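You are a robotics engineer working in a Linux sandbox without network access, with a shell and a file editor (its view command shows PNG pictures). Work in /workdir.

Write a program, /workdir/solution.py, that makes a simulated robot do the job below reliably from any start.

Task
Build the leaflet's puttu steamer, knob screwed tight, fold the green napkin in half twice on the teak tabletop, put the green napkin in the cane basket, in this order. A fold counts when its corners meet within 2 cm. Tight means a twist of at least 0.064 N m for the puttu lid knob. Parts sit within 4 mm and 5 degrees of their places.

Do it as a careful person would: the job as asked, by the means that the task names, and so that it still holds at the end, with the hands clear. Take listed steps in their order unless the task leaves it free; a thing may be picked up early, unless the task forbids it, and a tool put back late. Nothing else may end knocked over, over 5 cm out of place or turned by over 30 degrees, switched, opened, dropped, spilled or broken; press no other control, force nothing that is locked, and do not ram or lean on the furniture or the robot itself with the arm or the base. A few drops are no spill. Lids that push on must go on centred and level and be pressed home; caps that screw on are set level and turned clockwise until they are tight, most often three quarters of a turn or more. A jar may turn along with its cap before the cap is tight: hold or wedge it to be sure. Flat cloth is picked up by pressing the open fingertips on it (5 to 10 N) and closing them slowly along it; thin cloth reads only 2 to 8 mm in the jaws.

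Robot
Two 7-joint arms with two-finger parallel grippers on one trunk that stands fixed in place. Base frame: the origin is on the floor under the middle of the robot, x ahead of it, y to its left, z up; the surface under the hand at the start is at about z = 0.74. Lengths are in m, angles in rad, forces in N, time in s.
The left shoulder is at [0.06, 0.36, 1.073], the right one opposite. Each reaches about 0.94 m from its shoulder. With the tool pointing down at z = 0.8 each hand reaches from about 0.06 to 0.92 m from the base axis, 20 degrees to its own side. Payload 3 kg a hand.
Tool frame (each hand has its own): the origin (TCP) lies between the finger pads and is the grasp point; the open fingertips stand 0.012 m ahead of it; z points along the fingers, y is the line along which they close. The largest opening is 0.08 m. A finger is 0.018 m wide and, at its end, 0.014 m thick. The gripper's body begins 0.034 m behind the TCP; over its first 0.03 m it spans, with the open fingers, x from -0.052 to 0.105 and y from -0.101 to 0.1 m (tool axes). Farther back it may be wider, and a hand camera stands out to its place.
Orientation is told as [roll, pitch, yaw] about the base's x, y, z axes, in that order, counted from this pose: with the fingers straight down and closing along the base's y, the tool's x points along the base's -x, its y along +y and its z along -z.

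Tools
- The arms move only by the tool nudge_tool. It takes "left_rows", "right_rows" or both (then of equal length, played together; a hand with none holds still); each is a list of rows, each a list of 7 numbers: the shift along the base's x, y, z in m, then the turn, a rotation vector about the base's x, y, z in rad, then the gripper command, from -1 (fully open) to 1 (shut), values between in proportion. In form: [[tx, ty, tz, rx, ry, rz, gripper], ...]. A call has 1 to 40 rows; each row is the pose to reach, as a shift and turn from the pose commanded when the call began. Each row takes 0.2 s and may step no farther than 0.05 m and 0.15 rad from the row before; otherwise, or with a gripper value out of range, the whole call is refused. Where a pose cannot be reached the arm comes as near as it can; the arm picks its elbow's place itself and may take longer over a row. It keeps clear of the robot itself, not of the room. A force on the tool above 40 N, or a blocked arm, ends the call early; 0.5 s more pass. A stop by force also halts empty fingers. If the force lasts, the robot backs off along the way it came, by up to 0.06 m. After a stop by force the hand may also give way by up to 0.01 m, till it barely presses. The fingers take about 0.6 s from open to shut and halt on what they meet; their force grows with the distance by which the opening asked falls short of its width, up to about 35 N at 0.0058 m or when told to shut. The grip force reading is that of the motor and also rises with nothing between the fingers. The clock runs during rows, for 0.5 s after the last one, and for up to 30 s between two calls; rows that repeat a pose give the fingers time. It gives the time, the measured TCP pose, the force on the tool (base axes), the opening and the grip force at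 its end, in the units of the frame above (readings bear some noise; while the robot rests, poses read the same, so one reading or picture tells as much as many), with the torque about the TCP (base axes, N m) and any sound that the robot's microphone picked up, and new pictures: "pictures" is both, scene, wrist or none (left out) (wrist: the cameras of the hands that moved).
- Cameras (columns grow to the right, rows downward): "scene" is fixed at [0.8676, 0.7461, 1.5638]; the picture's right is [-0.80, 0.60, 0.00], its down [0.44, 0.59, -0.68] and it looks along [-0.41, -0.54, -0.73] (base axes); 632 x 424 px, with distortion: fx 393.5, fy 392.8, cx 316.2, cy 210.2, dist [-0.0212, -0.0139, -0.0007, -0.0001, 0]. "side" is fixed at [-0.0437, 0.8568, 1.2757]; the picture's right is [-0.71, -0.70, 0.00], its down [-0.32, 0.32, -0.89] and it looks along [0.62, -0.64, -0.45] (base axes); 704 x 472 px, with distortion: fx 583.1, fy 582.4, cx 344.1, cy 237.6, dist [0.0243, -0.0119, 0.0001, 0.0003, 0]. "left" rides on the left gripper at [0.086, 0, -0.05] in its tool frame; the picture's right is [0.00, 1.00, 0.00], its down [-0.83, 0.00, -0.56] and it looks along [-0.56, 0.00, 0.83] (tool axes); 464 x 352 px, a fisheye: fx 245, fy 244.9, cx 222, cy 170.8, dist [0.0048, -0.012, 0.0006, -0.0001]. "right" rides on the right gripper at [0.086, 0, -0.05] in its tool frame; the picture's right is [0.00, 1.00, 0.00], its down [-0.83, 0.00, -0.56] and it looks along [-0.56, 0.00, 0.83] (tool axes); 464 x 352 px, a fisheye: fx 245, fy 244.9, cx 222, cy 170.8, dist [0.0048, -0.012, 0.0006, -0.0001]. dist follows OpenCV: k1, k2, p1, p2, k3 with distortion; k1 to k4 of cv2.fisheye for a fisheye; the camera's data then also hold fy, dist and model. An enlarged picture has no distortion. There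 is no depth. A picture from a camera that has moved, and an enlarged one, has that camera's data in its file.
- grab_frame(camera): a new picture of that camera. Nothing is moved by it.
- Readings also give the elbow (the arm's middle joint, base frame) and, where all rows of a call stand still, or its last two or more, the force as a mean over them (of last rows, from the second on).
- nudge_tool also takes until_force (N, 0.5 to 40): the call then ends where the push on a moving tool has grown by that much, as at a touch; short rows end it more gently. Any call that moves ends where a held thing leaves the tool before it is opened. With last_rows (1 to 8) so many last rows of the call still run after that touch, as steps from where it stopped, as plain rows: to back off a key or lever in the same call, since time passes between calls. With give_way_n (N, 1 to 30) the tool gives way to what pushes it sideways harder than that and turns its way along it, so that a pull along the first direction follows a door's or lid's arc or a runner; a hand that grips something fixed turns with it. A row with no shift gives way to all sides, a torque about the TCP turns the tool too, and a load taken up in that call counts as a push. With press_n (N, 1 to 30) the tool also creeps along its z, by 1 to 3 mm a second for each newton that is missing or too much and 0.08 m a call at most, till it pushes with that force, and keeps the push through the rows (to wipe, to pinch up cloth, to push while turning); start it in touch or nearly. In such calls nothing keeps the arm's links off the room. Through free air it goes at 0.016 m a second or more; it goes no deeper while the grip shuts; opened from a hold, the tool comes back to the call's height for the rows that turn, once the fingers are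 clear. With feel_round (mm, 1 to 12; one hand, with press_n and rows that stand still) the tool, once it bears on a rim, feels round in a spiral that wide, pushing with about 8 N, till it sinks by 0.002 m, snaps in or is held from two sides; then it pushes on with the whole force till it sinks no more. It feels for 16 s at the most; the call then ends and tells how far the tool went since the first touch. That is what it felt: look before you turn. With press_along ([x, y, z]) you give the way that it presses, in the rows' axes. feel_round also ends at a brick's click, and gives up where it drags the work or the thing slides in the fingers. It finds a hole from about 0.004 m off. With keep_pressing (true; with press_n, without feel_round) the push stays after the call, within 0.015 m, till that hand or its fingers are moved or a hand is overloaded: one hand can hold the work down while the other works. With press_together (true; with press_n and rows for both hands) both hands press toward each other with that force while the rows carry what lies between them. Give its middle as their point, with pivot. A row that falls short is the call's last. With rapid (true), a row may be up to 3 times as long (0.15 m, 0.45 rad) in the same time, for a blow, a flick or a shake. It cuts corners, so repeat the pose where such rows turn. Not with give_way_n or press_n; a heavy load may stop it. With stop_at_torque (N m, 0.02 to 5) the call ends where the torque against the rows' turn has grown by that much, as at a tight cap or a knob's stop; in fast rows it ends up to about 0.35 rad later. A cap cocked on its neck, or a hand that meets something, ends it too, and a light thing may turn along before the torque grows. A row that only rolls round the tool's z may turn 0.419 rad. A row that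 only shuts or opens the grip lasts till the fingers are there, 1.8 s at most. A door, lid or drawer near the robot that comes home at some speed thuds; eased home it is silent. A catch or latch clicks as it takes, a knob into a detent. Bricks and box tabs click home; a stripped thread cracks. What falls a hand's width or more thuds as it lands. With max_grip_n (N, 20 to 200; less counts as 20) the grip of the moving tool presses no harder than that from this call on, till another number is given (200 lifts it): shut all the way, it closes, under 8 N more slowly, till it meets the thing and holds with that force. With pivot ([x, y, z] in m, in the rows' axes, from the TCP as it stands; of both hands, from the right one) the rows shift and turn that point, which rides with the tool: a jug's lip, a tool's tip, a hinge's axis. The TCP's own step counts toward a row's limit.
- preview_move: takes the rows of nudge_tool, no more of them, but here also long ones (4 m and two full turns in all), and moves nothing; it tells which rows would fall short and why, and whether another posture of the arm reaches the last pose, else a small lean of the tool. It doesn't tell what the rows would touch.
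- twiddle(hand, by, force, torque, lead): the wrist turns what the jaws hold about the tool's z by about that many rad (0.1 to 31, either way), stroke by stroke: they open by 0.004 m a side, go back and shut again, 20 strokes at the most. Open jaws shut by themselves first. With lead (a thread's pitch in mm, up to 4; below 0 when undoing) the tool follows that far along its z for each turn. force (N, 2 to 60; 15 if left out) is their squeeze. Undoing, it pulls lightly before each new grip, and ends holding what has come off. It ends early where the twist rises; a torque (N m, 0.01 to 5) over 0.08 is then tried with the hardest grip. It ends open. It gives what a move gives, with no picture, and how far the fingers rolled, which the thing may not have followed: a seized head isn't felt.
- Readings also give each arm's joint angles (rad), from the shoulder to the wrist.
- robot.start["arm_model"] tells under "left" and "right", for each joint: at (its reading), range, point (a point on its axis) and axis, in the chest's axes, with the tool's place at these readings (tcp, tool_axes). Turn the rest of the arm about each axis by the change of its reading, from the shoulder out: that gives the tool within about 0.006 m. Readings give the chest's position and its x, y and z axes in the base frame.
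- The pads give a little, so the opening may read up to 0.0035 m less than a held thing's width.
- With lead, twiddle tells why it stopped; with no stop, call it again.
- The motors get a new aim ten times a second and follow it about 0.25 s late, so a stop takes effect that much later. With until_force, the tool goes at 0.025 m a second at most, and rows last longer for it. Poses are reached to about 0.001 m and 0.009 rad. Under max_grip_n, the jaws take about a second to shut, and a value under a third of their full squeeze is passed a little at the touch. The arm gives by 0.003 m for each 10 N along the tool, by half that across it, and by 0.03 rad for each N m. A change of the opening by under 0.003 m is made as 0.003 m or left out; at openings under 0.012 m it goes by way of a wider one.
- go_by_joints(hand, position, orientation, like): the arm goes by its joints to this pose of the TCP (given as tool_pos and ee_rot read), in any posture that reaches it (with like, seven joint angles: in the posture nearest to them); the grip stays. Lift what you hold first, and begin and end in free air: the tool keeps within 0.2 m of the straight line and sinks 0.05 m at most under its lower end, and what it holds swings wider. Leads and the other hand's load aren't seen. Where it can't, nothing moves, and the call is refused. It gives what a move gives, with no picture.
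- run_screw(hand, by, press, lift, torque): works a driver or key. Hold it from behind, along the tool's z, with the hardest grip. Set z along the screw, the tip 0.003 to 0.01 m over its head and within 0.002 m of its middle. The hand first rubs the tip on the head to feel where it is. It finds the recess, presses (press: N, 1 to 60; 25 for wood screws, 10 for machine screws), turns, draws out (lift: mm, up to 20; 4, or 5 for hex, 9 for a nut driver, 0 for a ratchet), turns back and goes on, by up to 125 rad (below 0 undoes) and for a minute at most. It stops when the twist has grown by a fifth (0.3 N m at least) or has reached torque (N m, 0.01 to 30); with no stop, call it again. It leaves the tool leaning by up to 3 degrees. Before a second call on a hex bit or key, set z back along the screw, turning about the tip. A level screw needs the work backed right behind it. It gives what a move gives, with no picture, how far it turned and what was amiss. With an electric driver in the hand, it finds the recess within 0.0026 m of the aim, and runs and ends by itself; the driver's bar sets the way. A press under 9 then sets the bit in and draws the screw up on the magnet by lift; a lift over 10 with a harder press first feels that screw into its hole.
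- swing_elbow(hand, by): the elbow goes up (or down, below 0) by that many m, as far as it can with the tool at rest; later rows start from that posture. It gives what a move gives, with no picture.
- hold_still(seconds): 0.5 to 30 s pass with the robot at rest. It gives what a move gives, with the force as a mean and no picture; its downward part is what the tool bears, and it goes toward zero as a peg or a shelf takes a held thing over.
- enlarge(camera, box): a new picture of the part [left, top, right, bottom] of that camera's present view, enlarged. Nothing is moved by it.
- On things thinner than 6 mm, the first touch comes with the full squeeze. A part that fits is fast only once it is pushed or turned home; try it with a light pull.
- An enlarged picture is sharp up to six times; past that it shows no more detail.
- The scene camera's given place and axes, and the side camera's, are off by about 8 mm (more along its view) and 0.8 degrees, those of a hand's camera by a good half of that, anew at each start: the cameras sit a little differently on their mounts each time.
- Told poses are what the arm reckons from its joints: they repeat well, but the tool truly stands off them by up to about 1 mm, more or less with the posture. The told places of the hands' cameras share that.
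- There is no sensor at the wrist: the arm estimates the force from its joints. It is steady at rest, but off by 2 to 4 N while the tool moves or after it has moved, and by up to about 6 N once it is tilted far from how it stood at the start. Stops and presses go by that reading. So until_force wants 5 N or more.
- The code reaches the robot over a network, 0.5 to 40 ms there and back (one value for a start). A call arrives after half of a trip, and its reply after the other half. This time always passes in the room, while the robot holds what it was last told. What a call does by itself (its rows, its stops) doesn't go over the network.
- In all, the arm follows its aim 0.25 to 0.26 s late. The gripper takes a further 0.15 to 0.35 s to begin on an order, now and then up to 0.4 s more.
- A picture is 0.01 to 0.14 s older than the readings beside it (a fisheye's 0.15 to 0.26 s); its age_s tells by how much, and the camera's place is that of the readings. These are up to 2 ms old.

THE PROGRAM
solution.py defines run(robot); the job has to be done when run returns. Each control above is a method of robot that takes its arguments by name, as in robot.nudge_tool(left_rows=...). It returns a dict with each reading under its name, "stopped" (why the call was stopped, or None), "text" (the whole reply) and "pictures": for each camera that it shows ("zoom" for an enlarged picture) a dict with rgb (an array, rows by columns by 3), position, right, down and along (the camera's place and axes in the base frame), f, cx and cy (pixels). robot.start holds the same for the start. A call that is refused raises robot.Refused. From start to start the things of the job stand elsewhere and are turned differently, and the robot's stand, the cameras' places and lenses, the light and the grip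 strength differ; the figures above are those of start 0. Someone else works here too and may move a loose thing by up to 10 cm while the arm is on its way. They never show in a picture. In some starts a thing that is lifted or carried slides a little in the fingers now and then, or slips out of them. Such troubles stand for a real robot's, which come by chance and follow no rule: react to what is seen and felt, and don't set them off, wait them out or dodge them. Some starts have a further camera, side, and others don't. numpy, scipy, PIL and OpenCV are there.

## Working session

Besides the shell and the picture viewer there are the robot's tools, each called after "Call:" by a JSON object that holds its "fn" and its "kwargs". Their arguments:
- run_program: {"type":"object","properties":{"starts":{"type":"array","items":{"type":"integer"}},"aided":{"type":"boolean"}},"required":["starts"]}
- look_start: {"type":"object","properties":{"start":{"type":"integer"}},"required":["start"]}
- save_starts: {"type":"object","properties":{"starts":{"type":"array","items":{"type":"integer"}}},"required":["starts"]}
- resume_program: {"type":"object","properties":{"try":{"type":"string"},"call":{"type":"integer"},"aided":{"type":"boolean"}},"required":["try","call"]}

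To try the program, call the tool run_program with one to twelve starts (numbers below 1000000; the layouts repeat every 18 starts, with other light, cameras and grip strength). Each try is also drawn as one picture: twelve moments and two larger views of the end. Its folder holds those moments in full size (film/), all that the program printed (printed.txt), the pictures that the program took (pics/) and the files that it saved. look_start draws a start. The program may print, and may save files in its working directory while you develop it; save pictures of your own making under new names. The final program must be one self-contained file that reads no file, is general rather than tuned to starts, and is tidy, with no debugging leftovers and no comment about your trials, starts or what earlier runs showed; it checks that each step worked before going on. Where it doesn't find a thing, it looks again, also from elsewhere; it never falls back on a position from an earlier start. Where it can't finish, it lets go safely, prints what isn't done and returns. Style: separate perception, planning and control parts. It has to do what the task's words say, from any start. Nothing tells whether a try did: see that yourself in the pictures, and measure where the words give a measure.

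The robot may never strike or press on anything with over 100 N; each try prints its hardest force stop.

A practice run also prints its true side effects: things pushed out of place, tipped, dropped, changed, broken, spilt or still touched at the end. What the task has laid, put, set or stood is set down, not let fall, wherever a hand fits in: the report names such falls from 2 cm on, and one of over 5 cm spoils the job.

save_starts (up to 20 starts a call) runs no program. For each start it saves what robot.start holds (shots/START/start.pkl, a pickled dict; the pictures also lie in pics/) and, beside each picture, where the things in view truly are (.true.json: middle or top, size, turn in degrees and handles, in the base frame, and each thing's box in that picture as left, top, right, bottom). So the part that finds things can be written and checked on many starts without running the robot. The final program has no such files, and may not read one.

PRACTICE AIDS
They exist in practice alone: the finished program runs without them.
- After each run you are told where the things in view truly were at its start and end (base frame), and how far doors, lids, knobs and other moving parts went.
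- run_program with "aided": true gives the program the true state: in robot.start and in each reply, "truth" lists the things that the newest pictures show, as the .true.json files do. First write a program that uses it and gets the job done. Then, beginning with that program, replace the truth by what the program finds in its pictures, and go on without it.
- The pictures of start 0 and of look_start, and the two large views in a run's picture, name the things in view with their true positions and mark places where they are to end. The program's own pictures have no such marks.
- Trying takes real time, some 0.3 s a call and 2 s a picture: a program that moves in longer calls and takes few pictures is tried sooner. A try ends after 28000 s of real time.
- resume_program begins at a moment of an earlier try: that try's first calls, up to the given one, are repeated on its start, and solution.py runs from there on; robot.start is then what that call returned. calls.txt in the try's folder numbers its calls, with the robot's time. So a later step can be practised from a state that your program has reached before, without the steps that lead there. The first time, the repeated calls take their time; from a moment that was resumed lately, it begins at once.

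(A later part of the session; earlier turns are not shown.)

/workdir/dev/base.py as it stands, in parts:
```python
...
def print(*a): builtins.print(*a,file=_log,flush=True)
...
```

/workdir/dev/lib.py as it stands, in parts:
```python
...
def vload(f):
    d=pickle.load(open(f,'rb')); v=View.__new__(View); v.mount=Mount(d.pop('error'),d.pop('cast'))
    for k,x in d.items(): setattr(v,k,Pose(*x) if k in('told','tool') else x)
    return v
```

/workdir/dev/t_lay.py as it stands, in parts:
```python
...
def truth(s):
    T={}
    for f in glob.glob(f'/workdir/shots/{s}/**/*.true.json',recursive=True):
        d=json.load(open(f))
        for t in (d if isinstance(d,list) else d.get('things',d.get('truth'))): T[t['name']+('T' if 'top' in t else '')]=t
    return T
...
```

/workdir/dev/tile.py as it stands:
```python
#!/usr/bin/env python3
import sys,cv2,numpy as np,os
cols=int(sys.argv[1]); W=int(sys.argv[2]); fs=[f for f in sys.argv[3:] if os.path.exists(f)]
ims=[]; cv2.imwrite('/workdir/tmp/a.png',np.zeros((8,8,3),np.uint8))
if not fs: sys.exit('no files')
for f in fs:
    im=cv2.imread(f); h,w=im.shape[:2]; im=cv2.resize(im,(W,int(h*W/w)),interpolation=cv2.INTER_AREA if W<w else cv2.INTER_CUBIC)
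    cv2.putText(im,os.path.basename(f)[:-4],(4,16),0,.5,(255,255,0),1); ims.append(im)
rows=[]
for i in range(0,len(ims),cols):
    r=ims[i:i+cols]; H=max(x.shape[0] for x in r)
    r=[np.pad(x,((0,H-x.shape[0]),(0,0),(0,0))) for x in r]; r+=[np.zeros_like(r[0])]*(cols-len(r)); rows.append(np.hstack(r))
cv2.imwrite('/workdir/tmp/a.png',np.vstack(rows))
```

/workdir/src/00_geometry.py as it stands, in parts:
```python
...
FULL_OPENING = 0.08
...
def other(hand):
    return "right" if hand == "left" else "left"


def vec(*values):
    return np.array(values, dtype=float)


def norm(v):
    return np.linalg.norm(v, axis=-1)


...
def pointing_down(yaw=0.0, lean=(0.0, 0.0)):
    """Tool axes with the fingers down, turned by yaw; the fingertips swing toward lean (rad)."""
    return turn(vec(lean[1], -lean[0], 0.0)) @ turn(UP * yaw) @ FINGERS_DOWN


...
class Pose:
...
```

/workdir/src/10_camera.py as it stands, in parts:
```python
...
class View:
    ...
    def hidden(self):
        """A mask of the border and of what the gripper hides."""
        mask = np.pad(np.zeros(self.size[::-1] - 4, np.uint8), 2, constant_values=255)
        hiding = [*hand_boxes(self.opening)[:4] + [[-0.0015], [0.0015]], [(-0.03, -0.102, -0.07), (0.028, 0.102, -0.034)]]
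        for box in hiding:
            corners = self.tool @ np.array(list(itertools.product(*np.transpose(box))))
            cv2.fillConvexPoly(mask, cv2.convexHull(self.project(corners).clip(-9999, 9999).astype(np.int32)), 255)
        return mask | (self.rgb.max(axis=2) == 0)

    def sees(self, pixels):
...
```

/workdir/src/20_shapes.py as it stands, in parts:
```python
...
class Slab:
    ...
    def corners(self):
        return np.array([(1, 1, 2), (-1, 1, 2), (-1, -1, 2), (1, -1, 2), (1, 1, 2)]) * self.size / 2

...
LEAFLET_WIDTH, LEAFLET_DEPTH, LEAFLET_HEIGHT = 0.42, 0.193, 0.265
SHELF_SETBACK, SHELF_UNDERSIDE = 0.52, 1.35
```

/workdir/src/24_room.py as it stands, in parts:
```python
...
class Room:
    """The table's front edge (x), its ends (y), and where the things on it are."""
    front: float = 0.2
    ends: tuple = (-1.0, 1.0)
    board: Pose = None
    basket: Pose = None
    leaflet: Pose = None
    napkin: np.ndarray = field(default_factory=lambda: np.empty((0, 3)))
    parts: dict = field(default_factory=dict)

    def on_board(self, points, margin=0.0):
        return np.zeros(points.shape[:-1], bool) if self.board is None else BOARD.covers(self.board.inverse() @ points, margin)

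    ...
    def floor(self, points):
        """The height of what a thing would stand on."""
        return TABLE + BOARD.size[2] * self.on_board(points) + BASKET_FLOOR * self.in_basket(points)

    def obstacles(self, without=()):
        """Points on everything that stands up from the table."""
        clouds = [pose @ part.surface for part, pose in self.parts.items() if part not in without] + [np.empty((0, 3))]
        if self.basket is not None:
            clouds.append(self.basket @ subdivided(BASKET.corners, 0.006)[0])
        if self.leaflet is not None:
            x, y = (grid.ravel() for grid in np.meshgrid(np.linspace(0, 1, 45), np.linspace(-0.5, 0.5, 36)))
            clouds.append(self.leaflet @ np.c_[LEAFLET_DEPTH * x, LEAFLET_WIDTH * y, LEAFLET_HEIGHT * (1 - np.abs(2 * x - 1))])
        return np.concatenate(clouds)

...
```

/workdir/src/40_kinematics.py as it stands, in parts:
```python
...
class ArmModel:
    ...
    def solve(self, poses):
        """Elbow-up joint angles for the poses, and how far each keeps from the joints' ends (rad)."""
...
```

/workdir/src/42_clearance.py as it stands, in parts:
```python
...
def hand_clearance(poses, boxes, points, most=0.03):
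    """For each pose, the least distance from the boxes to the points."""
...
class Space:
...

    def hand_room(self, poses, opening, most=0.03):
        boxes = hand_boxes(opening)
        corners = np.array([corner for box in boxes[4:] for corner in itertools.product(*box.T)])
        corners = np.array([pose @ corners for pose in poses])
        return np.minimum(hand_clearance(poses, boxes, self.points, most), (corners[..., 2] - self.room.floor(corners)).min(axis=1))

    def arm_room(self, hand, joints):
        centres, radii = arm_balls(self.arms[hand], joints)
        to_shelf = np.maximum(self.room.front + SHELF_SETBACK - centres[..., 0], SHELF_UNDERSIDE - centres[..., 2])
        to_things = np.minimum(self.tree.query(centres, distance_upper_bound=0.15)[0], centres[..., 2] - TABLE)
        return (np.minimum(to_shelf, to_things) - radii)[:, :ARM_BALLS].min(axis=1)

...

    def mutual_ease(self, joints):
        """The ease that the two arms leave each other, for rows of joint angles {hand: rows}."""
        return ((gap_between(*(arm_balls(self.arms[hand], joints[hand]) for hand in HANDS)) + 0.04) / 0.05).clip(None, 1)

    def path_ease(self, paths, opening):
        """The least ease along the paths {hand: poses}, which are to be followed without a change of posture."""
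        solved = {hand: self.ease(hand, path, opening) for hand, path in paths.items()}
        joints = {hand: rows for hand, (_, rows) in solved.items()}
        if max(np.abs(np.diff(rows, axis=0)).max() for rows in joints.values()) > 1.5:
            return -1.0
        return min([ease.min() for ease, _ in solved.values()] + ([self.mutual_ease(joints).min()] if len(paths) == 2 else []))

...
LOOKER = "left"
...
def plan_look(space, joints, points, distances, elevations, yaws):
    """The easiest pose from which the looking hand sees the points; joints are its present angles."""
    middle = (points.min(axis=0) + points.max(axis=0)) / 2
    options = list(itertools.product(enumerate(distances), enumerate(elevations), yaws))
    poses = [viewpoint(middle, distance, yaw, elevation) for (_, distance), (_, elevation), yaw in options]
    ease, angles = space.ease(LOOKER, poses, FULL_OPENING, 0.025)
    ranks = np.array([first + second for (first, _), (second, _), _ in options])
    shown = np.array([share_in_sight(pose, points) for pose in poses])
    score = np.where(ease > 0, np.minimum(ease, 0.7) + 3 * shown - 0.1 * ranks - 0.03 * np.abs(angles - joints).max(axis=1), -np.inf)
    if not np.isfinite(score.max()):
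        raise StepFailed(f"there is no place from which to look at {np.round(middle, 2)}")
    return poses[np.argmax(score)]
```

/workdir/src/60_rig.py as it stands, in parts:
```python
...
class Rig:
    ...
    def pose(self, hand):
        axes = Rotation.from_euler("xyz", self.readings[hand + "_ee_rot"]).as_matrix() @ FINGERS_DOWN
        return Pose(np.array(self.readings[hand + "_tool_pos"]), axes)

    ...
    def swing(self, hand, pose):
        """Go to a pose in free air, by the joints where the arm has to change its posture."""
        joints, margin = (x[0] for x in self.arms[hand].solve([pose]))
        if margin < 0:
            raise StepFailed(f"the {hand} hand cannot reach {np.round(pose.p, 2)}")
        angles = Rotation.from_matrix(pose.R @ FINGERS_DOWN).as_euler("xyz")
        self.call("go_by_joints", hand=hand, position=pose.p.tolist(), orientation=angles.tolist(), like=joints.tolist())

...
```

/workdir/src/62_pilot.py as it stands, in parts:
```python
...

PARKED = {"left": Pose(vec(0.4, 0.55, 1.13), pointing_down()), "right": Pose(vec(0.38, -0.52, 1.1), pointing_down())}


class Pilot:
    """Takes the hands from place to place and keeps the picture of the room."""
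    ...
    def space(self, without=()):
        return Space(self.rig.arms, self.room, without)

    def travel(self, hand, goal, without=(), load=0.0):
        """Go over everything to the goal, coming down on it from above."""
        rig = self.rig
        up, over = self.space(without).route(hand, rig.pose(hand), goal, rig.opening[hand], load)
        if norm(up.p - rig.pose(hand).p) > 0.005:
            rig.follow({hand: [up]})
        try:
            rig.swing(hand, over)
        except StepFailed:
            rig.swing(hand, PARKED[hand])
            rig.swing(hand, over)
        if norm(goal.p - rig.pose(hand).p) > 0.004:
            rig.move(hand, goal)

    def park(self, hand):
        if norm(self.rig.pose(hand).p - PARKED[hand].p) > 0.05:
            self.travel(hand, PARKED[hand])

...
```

View /workdir/tmp/a.png

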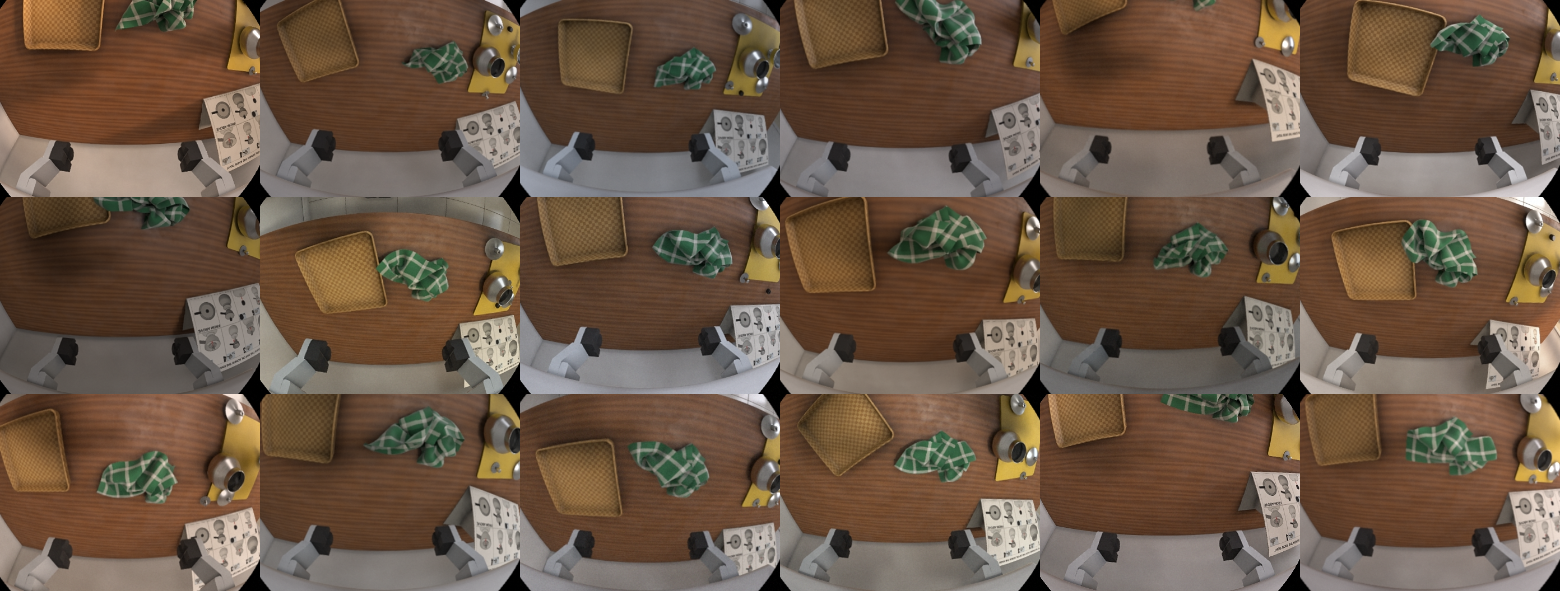

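```bash
cd /workdir && for s in 0 16 9 4 3; do echo == $s; grep -v -e '^  File' -e '^    ' -e ' dist ' -e '^mount' -e '^ease' -e '^pot' runs/028_start$s/log.txt | cut -c1-230; done
```

```text
== 0
site [0.54   0.6924 0.74  ] board [0.4948 0.3624 0.74  ]
  #22 t=63.1 nudge_tool stopped in row 1 (left hand): the force on the tool changed by as much as was asked; the commanded pose now lies on the row's line, as far along as the tool got
a0 share 0.18 call 29 t 73.0 tips []
 PLAN a0 n 1 span 0.000 flipped False lean 0.0 end [ 0.7868 -0.1066  0.74  ] ang -15 sweep 41 {'r': (0, 1)}
  planned in 1.7
  pinch True [0.006] call 35
a1 share 0.42 call 45 t 120.2 tips [np.float64(0.83)]
 PLAN a1 n 2 span 0.244 flipped False lean 0.0 end [0.375  0.0155 0.74  ] ang 180 sweep 72 {'r': (0, -1), 'l': (1, 1)}
  planned in 4.0
  pinch True [0.002, 0.0016] call 51
  taut 0.24423797419236232 -> 0.2732002379208334
  #56 t=158.7 nudge_tool stopped in row 6 (right hand): the force on the tool passed its limit at 40 N (the readings are from after the stop); the commanded pose is now the measured one
a2 share 0.64 call 62 t 166.8 tips [np.float64(0.62), np.float64(0.91), np.float64(0.54)]
 PLAN a2 n 2 span 0.318 flipped False lean 0.0 end [ 0.7666 -0.0491  0.74  ] ang -15 sweep 62 {'l': (0, 1), 'r': (1, 1)}
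  planned in 2.5
  pinch True [0.006, 0.0018] call 68
  #71 t=199.8 nudge_tool stopped in row 9 (left hand): the force on the tool changed by as much as was asked; the commanded pose now lies on the row's line, as far along as the tool got
  taut 0.3182954769054839 -> 0.3225493834996561
a3 share 0.91 call 79 t 218.6 tips [np.float64(0.93), np.float64(0.92), np.float64(0.53), np.float64(0.88)]
 PLAN a3 n 2 span 0.319 flipped False lean 0.0 end [0.4275 0.0155 0.74  ] ang 180 sweep -72 {'r': (0, -1), 'l': (1, 1)}
  planned in 1.5
  pinch True [0.0051, 0.0019] call 85
  #88 t=254.9 nudge_tool stopped in row 10 (left hand): the force on the tool changed by as much as was asked; the commanded pose now lies on the row's line, as far along as the tool got
  taut 0.3187430396380005 -> 0.3266018015309428
a4 share 0.92 call 96 t 277.2 tips [np.float64(0.52), np.float64(0.82), np.float64(0.87), np.float64(0.85)]
 PLAN a4 n 2 span 0.288 flipped False lean 0.0 end [ 0.7589 -0.0311  0.74  ] ang -15 sweep -12 {'l': (0, 1), 'r': (1, 1)}
  planned in 5.8
  pinch True [0.002, 0.0021] call 102
  #105 t=310.5 nudge_tool stopped in row 6 (right hand): the force on the tool changed by as much as was asked; the commanded pose now lies on the row's line, as far along as the tool got
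  taut 0.2878183432139489 -> 0.27968275574671875
a5 share 0.93 call 113 t 329.3 tips [np.float64(0.64), np.float64(0.74), np.float64(0.84), np.float64(0.6)]
 PLAN a5 n 2 span 0.312 flipped False lean 0.0 end [0.414 0.018 0.74 ] ang 172 sweep -83 {'r': (0, -1), 'l': (1, 1)}
  planned in 1.8
  pinch True [0.0021, 0.0023] call 119
  #120 t=348.1 nudge_tool left hand out of reach, approached as far as the arm can: row 10 (row 10: the arm would meet the other arm; short by 0.021 m and 0.0 rad)
Traceback (most recent call last):
<run_path>.StepFailed: a hand did not get to its place (out of reach)

end t 348.1 real 916
== 16
site [0.51   0.7861 0.74  ] board [0.4876 0.4561 0.74  ]
  #23 t=65.2 nudge_tool stopped in row 1 (left hand): the force on the tool changed by as much as was asked; the commanded pose now lies on the row's line, as far along as the tool got
a0 share 0.20 call 29 t 73.9 tips [np.float64(0.68)]
 PLAN a0 n 1 span 0.000 flipped False lean 0.0 end [0.7868 0.1649 0.74  ] ang 15 sweep 83 {'l': (0, -1)}
  planned in 1.6
  pinch True [0.0021] call 34
a1 share 0.36 call 44 t 116.5 tips [np.float64(0.31)]
 PLAN a1 n 1 span 0.000 flipped False lean 0.0 end [0.4539 0.2332 0.74  ] ang 128 sweep -50 {'r': (0, -1)}
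  planned in 1.1
  pinch True [0.0023] call 50
a2 share 0.43 call 59 t 159.0 tips [np.float64(0.36)]
 PLAN a2 n 1 span 0.000 flipped False lean 0.0 end [0.7868 0.1649 0.74  ] ang 15 sweep -105 {'l': (0, -1)}
  planned in 1.5
  pinch True [0.0023] call 64
a3 share 0.43 call 74 t 198.3 tips [np.float64(0.33), np.float64(0.36), np.float64(0.36)]
 PLAN a3 n 1 span 0.000 flipped False lean 0.0 end [0.7868 0.1649 0.74  ] ang 15 sweep -1 {'l': (0, -1)}
  planned in 1.0
  pinch True [0.0025] call 79
a4 share 0.47 call 89 t 234.1 tips [np.float64(0.69), np.float64(0.38)]
 PLAN a4 n 2 span 0.228 flipped False lean 0.0 end [0.7739 0.0362 0.74  ] ang -15 sweep 31 {'l': (0, 1), 'r': (1, 1)}
  planned in 1.4
  pinch True [0.0017, 0.0025] call 95
  #98 t=260.2 nudge_tool stopped in row 9 (left hand): the force on the tool changed by as much as was asked; the commanded pose now lies on the row's line, as far along as the tool got
  taut 0.2278659104137752 -> 0.23129868474778073
a5 share 0.70 call 106 t 287.5 tips [np.float64(0.4), np.float64(0.52), np.float64(0.88)]
 PLAN a5 n 2 span 0.272 flipped False lean 0.0 end [0.3615 0.0393 0.74  ] ang -172 sweep 16 {'r': (0, -1), 'l': (1, 1)}
  planned in 2.5
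  pinch True [0.0023, 0.0019] call 112
  taut 0.2723404831115965 -> 0.30178310091852395
  #117 t=335.2 nudge_tool stopped in row 8 (left hand): the force on the tool passed its limit at 40 N (the readings are from after the stop); the commanded pose is now the measured one
a6 share 0.87 call 123 t 343.3 tips [np.float64(0.9), np.float64(0.77), np.float64(0.73)]
end t 343.3 real 958
== 9
site [0.442 0.783 0.74 ] board [0.5459 0.453  0.74  ]
  #21 t=62.5 nudge_tool stopped in row 1 (left hand): the force on the tool changed by as much as was asked; the commanded pose now lies on the row's line, as far along as the tool got
a0 share 0.21 call 27 t 71.5 tips []
 PLAN a0 n 1 span 0.000 flipped False lean 0.0 end [ 0.8131 -0.1575  0.74  ] ang -53 sweep -153 {'r': (0, 1)}
  planned in 1.6
  pinch True [0.0044] call 33
a1 share 0.29 call 44 t 122.7 tips [np.float64(0.34), np.float64(0.52)]
 PLAN a1 n 1 span 0.000 flipped False lean 0.0 end [0.8148 0.1929 0.74  ] ang 30 sweep -47 {'l': (0, -1)}
  planned in 1.3
  pinch True [0.0023] call 49
a2 share 0.40 call 60 t 159.5 tips [np.float64(0.94), np.float64(0.5), np.float64(0.84)]
 PLAN a2 n 1 span 0.000 flipped False lean 0.0 end [ 0.802  -0.1949  0.74  ] ang -60 sweep 89 {'r': (0, -1)}
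  planned in 1.8
  pinch True [0.0016] call 66
a3 share 0.35 call 76 t 204.4 tips [np.float64(0.91)]
 PLAN a3 n 1 span 0.000 flipped False lean 0.0 end [ 0.8131 -0.1575  0.74  ] ang -53 sweep -161 {'r': (0, 1)}
  planned in 1.6
  pinch True [0.0016] call 82
a4 share 0.38 call 92 t 255.5 tips [np.float64(0.31), np.float64(0.58)]
 PLAN a4 n 2 span 0.274 flipped False lean 0.0 end [0.742  0.0929 0.74  ] ang 0 sweep -30 {'l': (0, -1), 'r': (1, 1)}
  planned in 1.2
  pinch True [0.0022, 0.0019] call 98
  taut 0.273534801627522 -> 0.3039010036179545
a5 share 0.82 call 109 t 303.7 tips [np.float64(0.57), np.float64(0.79), np.float64(0.89)]
 PLAN a5 n 2 span 0.320 flipped False lean 0.0 end [0.406  0.0904 0.74  ] ang -172 sweep -66 {'r': (0, -1), 'l': (1, 1)}
  planned in 1.8
  pinch True [0.0018, 0.002] call 115
  taut 0.32023466784317073 -> 0.34953519136132766
a6 share 0.93 call 126 t 350.7 tips [np.float64(0.85), np.float64(0.93), np.float64(0.92), np.float64(0.82)]
 PLAN a6 n 2 span 0.328 flipped False lean 0.0 end [ 0.5508 -0.0123  0.74  ] ang -98 sweep 76 {'r': (0, -1), 'l': (1, 1)}
  pinch True [0.0019, 0.0019] call 132
b0 share 0.49 call 142 t 399.3 tips [np.float64(0.5), np.float64(0.65), np.float64(0.73), np.float64(0.9)]
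 PLAN b0 n 2 span 0.146 flipped False lean 0.0 end [0.558  0.1329 0.74  ] ang 0 sweep 7 {'l': (0, -1), 'r': (1, 1)}
  #147 t=411.9 nudge_tool stopped in row 1 (right hand): the force on the tool passed its limit at 40 N (the readings are from after the stop); the commanded pose is now the measured one
Traceback (most recent call last):
<run_path>.StepFailed: a hand did not get to its place (stopped in row 1 (right hand): the force on the tool passed its limit at 40 N (the readings are from after the stop); the commanded pose is now the measured one)

end t 411.9 real 1089
== 4
site [0.52   0.7678 0.74  ] board [0.4334 0.4378 0.74  ]
  #22 t=63.1 nudge_tool stopped in row 1 (left hand): the force on the tool changed by as much as was asked; the commanded pose now lies on the row's line, as far along as the tool got
a0 share 0.23 call 33 t 75.9 tips []
 PLAN a0 n 1 span 0.000 flipped False lean 0.0 end [0.7729 0.1435 0.74  ] ang 7 sweep -118 {'l': (0, -1)}
  planned in 1.6
  pinch True [0.0015] call 38
a1 share 0.33 call 47 t 111.7 tips [np.float64(0.49), np.float64(0.49)]
 PLAN a1 n 1 span 0.000 flipped False lean 0.0 end [0.7729 0.1435 0.74  ] ang 7 sweep -12 {'l': (0, -1)}
  planned in 0.9
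  pinch True [0.0075] call 53
a2 share 0.45 call 62 t 150.3 tips [np.float64(0.95), np.float64(0.57), np.float64(0.51)]
 PLAN a2 n 2 span 0.186 flipped False lean 0.0 end [0.325  0.0522 0.74  ] ang 180 sweep 16 {'r': (0, -1), 'l': (1, 1)}
  planned in 0.9
  pinch True [0.0019, 0.0022] call 68
  #71 t=173.7 nudge_tool stopped in row 8 (left hand): the force on the tool changed by as much as was asked; the commanded pose now lies on the row's line, as far along as the tool got
  taut 0.18616757875201898 -> 0.18490073641304644
a3 share 0.71 call 79 t 190.7 tips [np.float64(0.81), np.float64(0.97), np.float64(0.95), np.float64(0.38)]
 PLAN a3 n 2 span 0.258 flipped False lean 0.0 end [0.7285 0.0287 0.74  ] ang -8 sweep 83 {'l': (0, -1), 'r': (1, 1)}
  planned in 5.9
  pinch True [0.0016, 0.0019] call 85
  #88 t=226.3 nudge_tool stopped in row 8 (left hand): the force on the tool changed by as much as was asked; the commanded pose now lies on the row's line, as far along as the tool got
  taut 0.2583286555948444 -> 0.2558234119713958
a4 share 0.91 call 96 t 244.5 tips [np.float64(0.88), np.float64(0.8), np.float64(0.92)]
 PLAN a4 n 2 span 0.217 flipped False lean 0.0 end [0.3115 0.0957 0.74  ] ang 172 sweep -2 {'r': (0, -1), 'l': (1, 1)}
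  planned in 7.2
  pinch True [0.0019, 0.0065] call 102
  #103 t=271.4 nudge_tool stopped in row 4 (left hand): the held thing left the tool; the commanded pose is now the measured one
Traceback (most recent call last):
<run_path>.StepFailed: a hand did not get to its place (stopped in row 4 (left hand): the held thing left the tool; the commanded pose is now the measured one)

end t 271.4 real 687
== 3
site [0.392  0.7298 0.74  ] board [0.4803 0.3998 0.74  ]
  #21 t=63.6 nudge_tool stopped in row 1 (left hand): the force on the tool changed by as much as was asked; the commanded pose now lies on the row's line, as far along as the tool got
a0 share 0.21 call 27 t 71.8 tips [np.float64(0.55)]
 PLAN a0 n 1 span 0.000 flipped False lean 0.0 end [ 0.3516 -0.1231  0.74  ] ang -142 sweep 38 {'l': (0, 1)}
  planned in 1.3
  pinch True [0.0022] call 32
a1 share 0.35 call 41 t 117.9 tips [np.float64(0.34), np.float64(0.8)]
 PLAN a1 n 1 span 0.000 flipped False lean 0.0 end [0.7888 0.1252 0.74  ] ang 15 sweep -110 {'l': (0, -1)}
  planned in 1.7
  pinch True [0.0019] call 46
a2 share 0.42 call 55 t 157.3 tips [np.float64(0.47), np.float64(0.91)]
 PLAN a2 n 1 span 0.000 flipped False lean 0.0 end [0.7888 0.1252 0.74  ] ang 15 sweep 176 {'l': (0, -1)}
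  planned in 1.7
  pinch True [0.0019] call 60
a3 share 0.44 call 69 t 198.1 tips [np.float64(0.92), np.float64(0.93), np.float64(0.5)]
 PLAN a3 n 2 span 0.284 flipped False lean 0.0 end [0.7805 0.0396 0.74  ] ang -8 sweep 48 {'l': (0, -1), 'r': (1, 1)}
  planned in 1.3
  pinch False [0.0, 0.0019] call 76
a4 share 0.44 call 83 t 231.1 tips [np.float64(0.93), np.float64(0.8), np.float64(0.39)]
 PLAN a4 n 2 span 0.253 flipped False lean 0.0 end [ 0.3635 -0.0004  0.74  ] ang -172 sweep -55 {'r': (0, -1), 'l': (1, 1)}
  planned in 1.5
  pinch True [0.0022, 0.0022] call 89
  taut 0.25288932110199397 -> 0.28277857061665757
a5 share 0.80 call 100 t 291.6 tips [np.float64(0.38), np.float64(0.94)]
 PLAN a5 n 2 span 0.288 flipped False lean 0.0 end [0.7805 0.0396 0.74  ] ang -8 sweep -16 {'l': (0, -1), 'r': (1, 1)}
  planned in 1.3
  pinch True [0.0015, 0.0022] call 106
  #109 t=315.3 nudge_tool stopped in row 7 (right hand): the force on the tool changed by as much as was asked; the commanded pose now lies on the row's line, as far along as the tool got
  taut 0.2882146217359061 -> 0.2825886284295441
a6 share 0.91 call 117 t 332.1 tips [np.float64(0.91), np.float64(0.58), np.float64(0.9), np.float64(0.83)]
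end t 332.1 real 955
```

```bash
cd /workdir && sed -n 50,62p runs/028_start0/calls.txt; sed -n 110,123p runs/028_start16/calls.txt; sed -n 140,150p runs/028_start9/calls.txt; ls runs/028_start9/film runs/028_start16/film; grep -A3 'b0 ' runs/028_start9/log.txt | cut -c1-400; grep 'a2 dist' runs/028_start0/log.txt;  grep 'a6 dist' runs/028_start16/log.txt; python3 dev/tile.py 3 520 runs/028_start0/a2.png runs/028_start16/a6.png runs/028_start9/b0.png runs/028_start9/film/11*.png runs/028_start16/film/11*.png  runs/028_start0/film/11*.png
```

```text
50 133.7 s nudge_tool
51 139.8 s nudge_tool
52 146.5 s nudge_tool
53 147.8 s nudge_tool
54 150.4 s nudge_tool
55 156.1 s nudge_tool
56 158.7 s nudge_tool
57 159.8 s nudge_tool
58 160.9 s nudge_tool
59 163.3 s go_by_joints
60 165.8 s go_by_joints
61 166.8 s hold_still
62 166.8 s enlarge
110 299.7 s nudge_tool
111 301.2 s nudge_tool
112 307.2 s nudge_tool
113 312.9 s nudge_tool
114 314.3 s nudge_tool
115 316.8 s nudge_tool
116 322.6 s nudge_tool
117 335.2 s nudge_tool
118 336.3 s nudge_tool
119 337.5 s nudge_tool
120 339.9 s go_by_joints
121 342.3 s go_by_joints
122 343.3 s hold_still
123 343.3 s enlarge
140 398.3 s go_by_joints
141 399.3 s hold_still
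142 399.3 s enlarge
143 405.1 s go_by_joints
144 408.2 s go_by_joints
145 409.8 s nudge_tool
146 410.9 s nudge_tool
147 411.9 s nudge_tool
runs/028_start16/film:
00_0s.png
01_22s.png
02_64s.png
03_79s.png
04_103s.png
05_123s.png
06_150s.png
07_180s.png
08_216s.png
09_242s.png
10_297s.png
11_343s.png

runs/028_start9/film:
00_0s.png
01_19s.png
02_67s.png
03_92s.png
04_115s.png
05_136s.png
06_168s.png
07_204s.png
08_247s.png
09_296s.png
10_371s.png
11_412s.png
b0 dist {'01': 15, '02': 358, '03': 346, '12': 350, '13': 338, '23': 13} [[0.391, 0.17, 0.753], [0.398, 0.162, 0.743], [0.745, 0.117, 0.747], [0.733, 0.121, 0.747]]
b0 share 0.49 call 142 t 399.3 tips [np.float64(0.5), np.float64(0.65), np.float64(0.73), np.float64(0.9)]
 PLAN b0 n 2 span 0.146 flipped False lean 0.0 end [0.558  0.1329 0.74  ] ang 0 sweep 7 {'l': (0, -1), 'r': (1, 1)}
  #147 t=411.9 nudge_tool stopped in row 1 (right hand): the force on the tool passed its limit at 40 N (the readings are from after the stop); the commanded pose is now the measured one
Traceback (most recent call last):
  File "solution.py", line 1634, in run
a2 dist {'01': 338, '02': 279, '03': 271, '12': 262, '13': 399, '23': 151} [[0.658, -0.021, 0.741], [0.329, -0.099, 0.748], [0.432, 0.142, 0.743], [0.555, 0.23, 0.741]]
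a6 dist {'01': 340, '02': 481, '03': 297, '12': 330, '13': 415, '23': 305} [[0.314, 0.17, 0.743], [0.654, 0.185, 0.741], [0.678, -0.144, 0.744], [0.374, -0.121, 0.748]]
```

View /workdir/tmp/a.png

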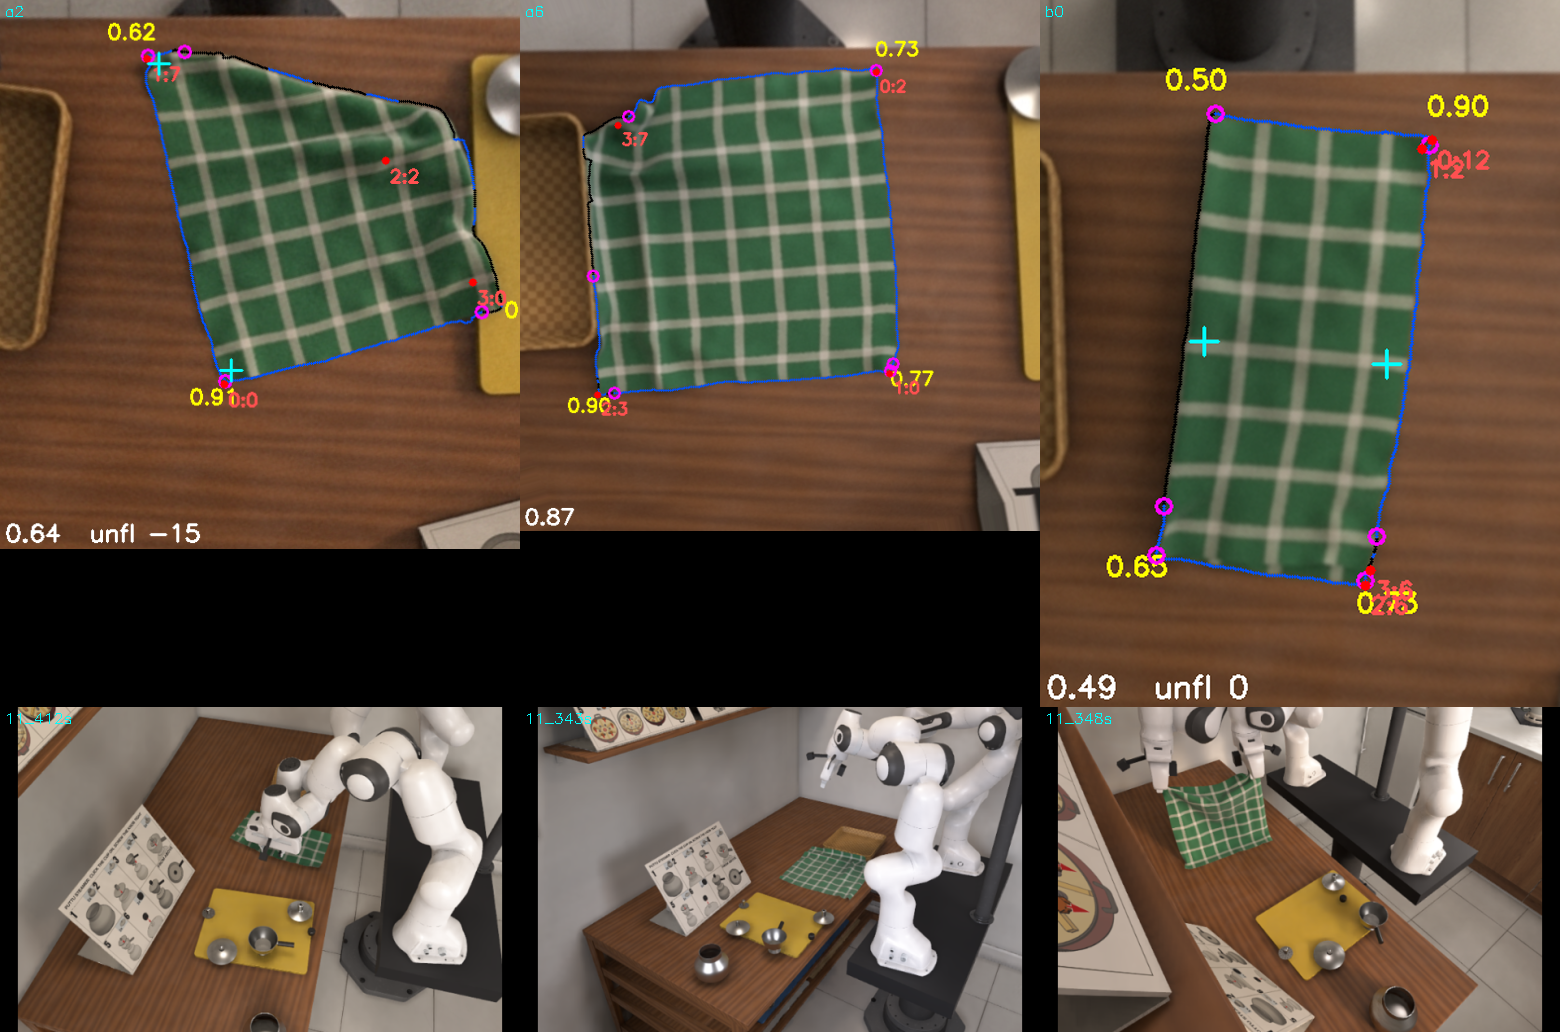

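```bash
cd /workdir && python3 - <<'E'
import re
def sub(f,a,b):
    s=open(f).read(); assert a in s,(f,a); open(f,'w').write(s.replace(a,b))
sub('src/10_camera.py','''        return mask | (self.rgb.max(axis=2) == 0)
''','''        return mask | cv2.morphologyEx((self.rgb.max(axis=2) == 0).astype(np.uint8), cv2.MORPH_OPEN, np.ones((9, 9), np.uint8))
''')
sub('src/20_shapes.py','SHELF_SETBACK, SHELF_UNDERSIDE = 0.52, 1.35','TABLE_DEPTH, SHELF_SETBACK, SHELF_UNDERSIDE = 0.78, 0.52, 1.35')
sub('src/24_room.py','''    """The table's front edge (x), its ends (y), and where the things on it are."""
    front: float = 0.2
    ends: tuple = (-1.0, 1.0)
''','''    """The table's front edge (x), its ends (y), and where the things on it are. Walls rise at its back and its right end."""
    front: float = 0.24
    ends: tuple = (-0.56, 1.0)
''')
sub('src/24_room.py','''    def obstacles(self, without=()):''','''    def to_walls(self, points):
        """The distance to the nearest of the walls and the shelf."""
        x, y, z = np.moveaxis(points, -1, 0)
        return np.min([self.front + TABLE_DEPTH - x, y - self.ends[0], np.maximum(self.front + SHELF_SETBACK - x, SHELF_UNDERSIDE - z)], axis=0)

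    def obstacles(self, without=()):''')
sub('src/42_clearance.py','''        return np.minimum(hand_clearance(poses, boxes, self.points, most), (corners[..., 2] - self.room.floor(corners)).min(axis=1))
''','''        to_room = np.minimum(corners[..., 2] - self.room.floor(corners), self.room.to_walls(corners) - 0.02).min(axis=1)
        return np.minimum(hand_clearance(poses, boxes, self.points, most), to_room)
''')
sub('src/42_clearance.py','''        to_shelf = np.maximum(self.room.front + SHELF_SETBACK - centres[..., 0], SHELF_UNDERSIDE - centres[..., 2])
''','')
sub('src/42_clearance.py','np.minimum(to_shelf, to_things)','np.minimum(self.room.to_walls(centres), to_things)')
sub('src/42_clearance.py','''    def hand_room(self, poses, opening, most=0.03):''','''    def parked(self, hand):
        return Pose(vec(0.4, 0.55, 1.13) if hand == "left" else vec(0.38, self.room.ends[0] + 0.18, 1.05), pointing_down())

    def hand_room(self, poses, opening, most=0.03):''')
sub('src/42_clearance.py','''    def path_ease(self, paths, opening):''','''    def lone_ease(self, hand, poses, opening, berth=0.012):
        """As ease, while the other hand is parked."""
        ease, joints = self.ease(hand, poses, opening, berth)
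        idle = self.arms[other(hand)].solve([self.parked(other(hand))])[0]
        return np.minimum(ease, 2 * self.mutual_ease({hand: joints, other(hand): idle}, 2) - 2), joints

    def path_ease(self, paths, opening):''')
sub('src/42_clearance.py','''    def mutual_ease(self, joints):''','''    def mutual_ease(self, joints, most=1):''')
sub('src/42_clearance.py','+ 0.04) / 0.05).clip(None, 1)','+ 0.04) / 0.05).clip(None, most)')
sub('src/42_clearance.py','''        solved = {hand: self.ease(hand, path, opening) for hand, path in paths.items()}''','''        solved = {hand: (self.ease if len(paths) == 2 else self.lone_ease)(hand, path, opening) for hand, path in paths.items()}''')
sub('src/42_clearance.py','space.ease(LOOKER, poses, FULL_OPENING, 0.025)','space.lone_ease(LOOKER, poses, FULL_OPENING, 0.025)')
sub('src/62_pilot.py','''PARKED = {"left": Pose(vec(0.4, 0.55, 1.13), pointing_down()), "right": Pose(vec(0.38, -0.52, 1.1), pointing_down())}


''','')
sub('src/62_pilot.py','rig.swing(hand, PARKED[hand])','rig.swing(hand, self.space().parked(hand))')
sub('src/62_pilot.py','''        if norm(self.rig.pose(hand).p - PARKED[hand].p) > 0.05:
            self.travel(hand, PARKED[hand])''','''        place = self.space().parked(hand)
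        if norm(self.rig.pose(hand).p - place.p) > 0.05:
            self.travel(hand, place)''')
E
grep -h -e ' dist ' runs/028_start{9,0,3,4}/log.txt | grep -e '^a[3-6]' | cut -c1-260; grep -h ^mount runs/028_start{0,9,16,3,4}/log.txt; python3 - <<'E'
import sys; sys.path.insert(0,'/workdir/dev')
exec(open('/workdir/dev/lib.py').read())
v=vload('/workdir/runs/028_start9/a6.vw'); print(v.truth.keys()); print(v.mount)
E
```

```text
a3 dist {'01': 319, '02': 461, '03': 336, '12': 155, '13': 33, '23': 158} [[0.806, -0.204, 0.76], [0.602, 0.041, 0.749], [0.572, 0.193, 0.742], [0.57, 0.035, 0.751]]
a4 dist {'01': 206, '02': 463, '03': 191, '12': 258, '13': 53, '23': 288} [[0.457, 0.133, 0.751], [0.621, 0.008, 0.741], [0.81, -0.167, 0.759], [0.633, 0.06, 0.744]]
a5 dist {'01': 346, '02': 481, '03': 207, '12': 336, '13': 336, '23': 308} [[0.536, 0.324, 0.753], [0.439, -0.008, 0.741], [0.762, -0.101, 0.748], [0.702, 0.201, 0.741]]
a6 dist {'01': 340, '02': 492, '03': 340, '12': 350, '13': 472, '23': 333} [[0.705, 0.313, 0.749], [0.368, 0.269, 0.741], [0.407, -0.079, 0.741], [0.736, -0.026, 0.743]]
a3 dist {'01': 345, '02': 473, '03': 316, '12': 340, '13': 477, '23': 343} [[0.829, 0.115, 0.751], [0.74, -0.218, 0.748], [0.416, -0.115, 0.741], [0.527, 0.209, 0.757]]
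a4 dist {'01': 312, '02': 485, '03': 345, '12': 333, '13': 453, '23': 339} [[0.735, -0.177, 0.744], [0.425, -0.15, 0.761], [0.409, 0.182, 0.741], [0.747, 0.168, 0.756]]
a5 dist {'01': 322, '02': 482, '03': 331, '12': 342, '13': 457, '23': 336} [[0.743, -0.188, 0.753], [0.431, -0.109, 0.76], [0.496, 0.226, 0.741], [0.818, 0.134, 0.763]]
a3 dist {'01': 323, '02': 473, '03': 229, '12': 256, '13': 216, '23': 253} [[0.8, 0.128, 0.757], [0.546, -0.071, 0.741], [0.331, 0.068, 0.746], [0.572, 0.143, 0.76]]
a4 dist {'01': 331, '02': 469, '03': 220, '12': 252, '13': 211, '23': 253} [[0.795, 0.146, 0.756], [0.544, -0.07, 0.741], [0.333, 0.067, 0.746], [0.575, 0.138, 0.762]]
a5 dist {'01': 325, '02': 438, '03': 299, '12': 275, '13': 410, '23': 301} [[0.675, -0.123, 0.743], [0.35, -0.123, 0.741], [0.333, 0.151, 0.752], [0.633, 0.173, 0.748]]
a6 dist {'01': 330, '02': 446, '03': 293, '12': 341, '13': 475, '23': 340} [[0.77, -0.099, 0.752], [0.44, -0.097, 0.743], [0.482, 0.241, 0.741], [0.818, 0.19, 0.741]]
a3 dist {'01': 305, '02': 302, '03': 107, '12': 237, '13': 398, '23': 337} [[0.369, 0.049, 0.741], [0.652, 0.163, 0.741], [0.645, -0.074, 0.743], [0.31, -0.039, 0.759]]
a4 dist {'01': 346, '02': 479, '03': 316, '12': 333, '13': 467, '23': 342} [[0.385, -0.146, 0.747], [0.421, 0.198, 0.749], [0.752, 0.162, 0.749], [0.7, -0.176, 0.741]]
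mount [ 2.9876  1.4418 -8.177  -3.4633  8.7234 -6.437 ] front 0.29000000000000004
mount [ 1.3115 -3.3736 -0.9683  4.4994  5.7444 -6.6817] front 0.34199999999999997
mount [-1.2902 -1.0868 -0.8929  4.8179  5.7674 -9.5578] front 0.29000000000000004
mount [ 3.0389 -3.4791  9.8144  0.3116  3.2005 -8.8994] front 0.29200000000000004
mount [-0.5712 -1.561   0.1891  3.3877  9.2752 -4.4285] front 0.24000000000000002
dict_keys(['puttu pot', 'steam nozzle', 'sieve disc', 'puttu cup lid', 'puttu cup', 'puttu lid knob', 'green napkin', 'teak tabletopT', 'cane basketT', 'cane basket', 'yellow prep board', 'puttu steamer leaflet'])
Mount(error=array([ 0.0013, -0.0034, -0.001 ,  0.0045,  0.0057, -0.0067]), cast=array([0.    , 0.0598, 0.0347]))
```

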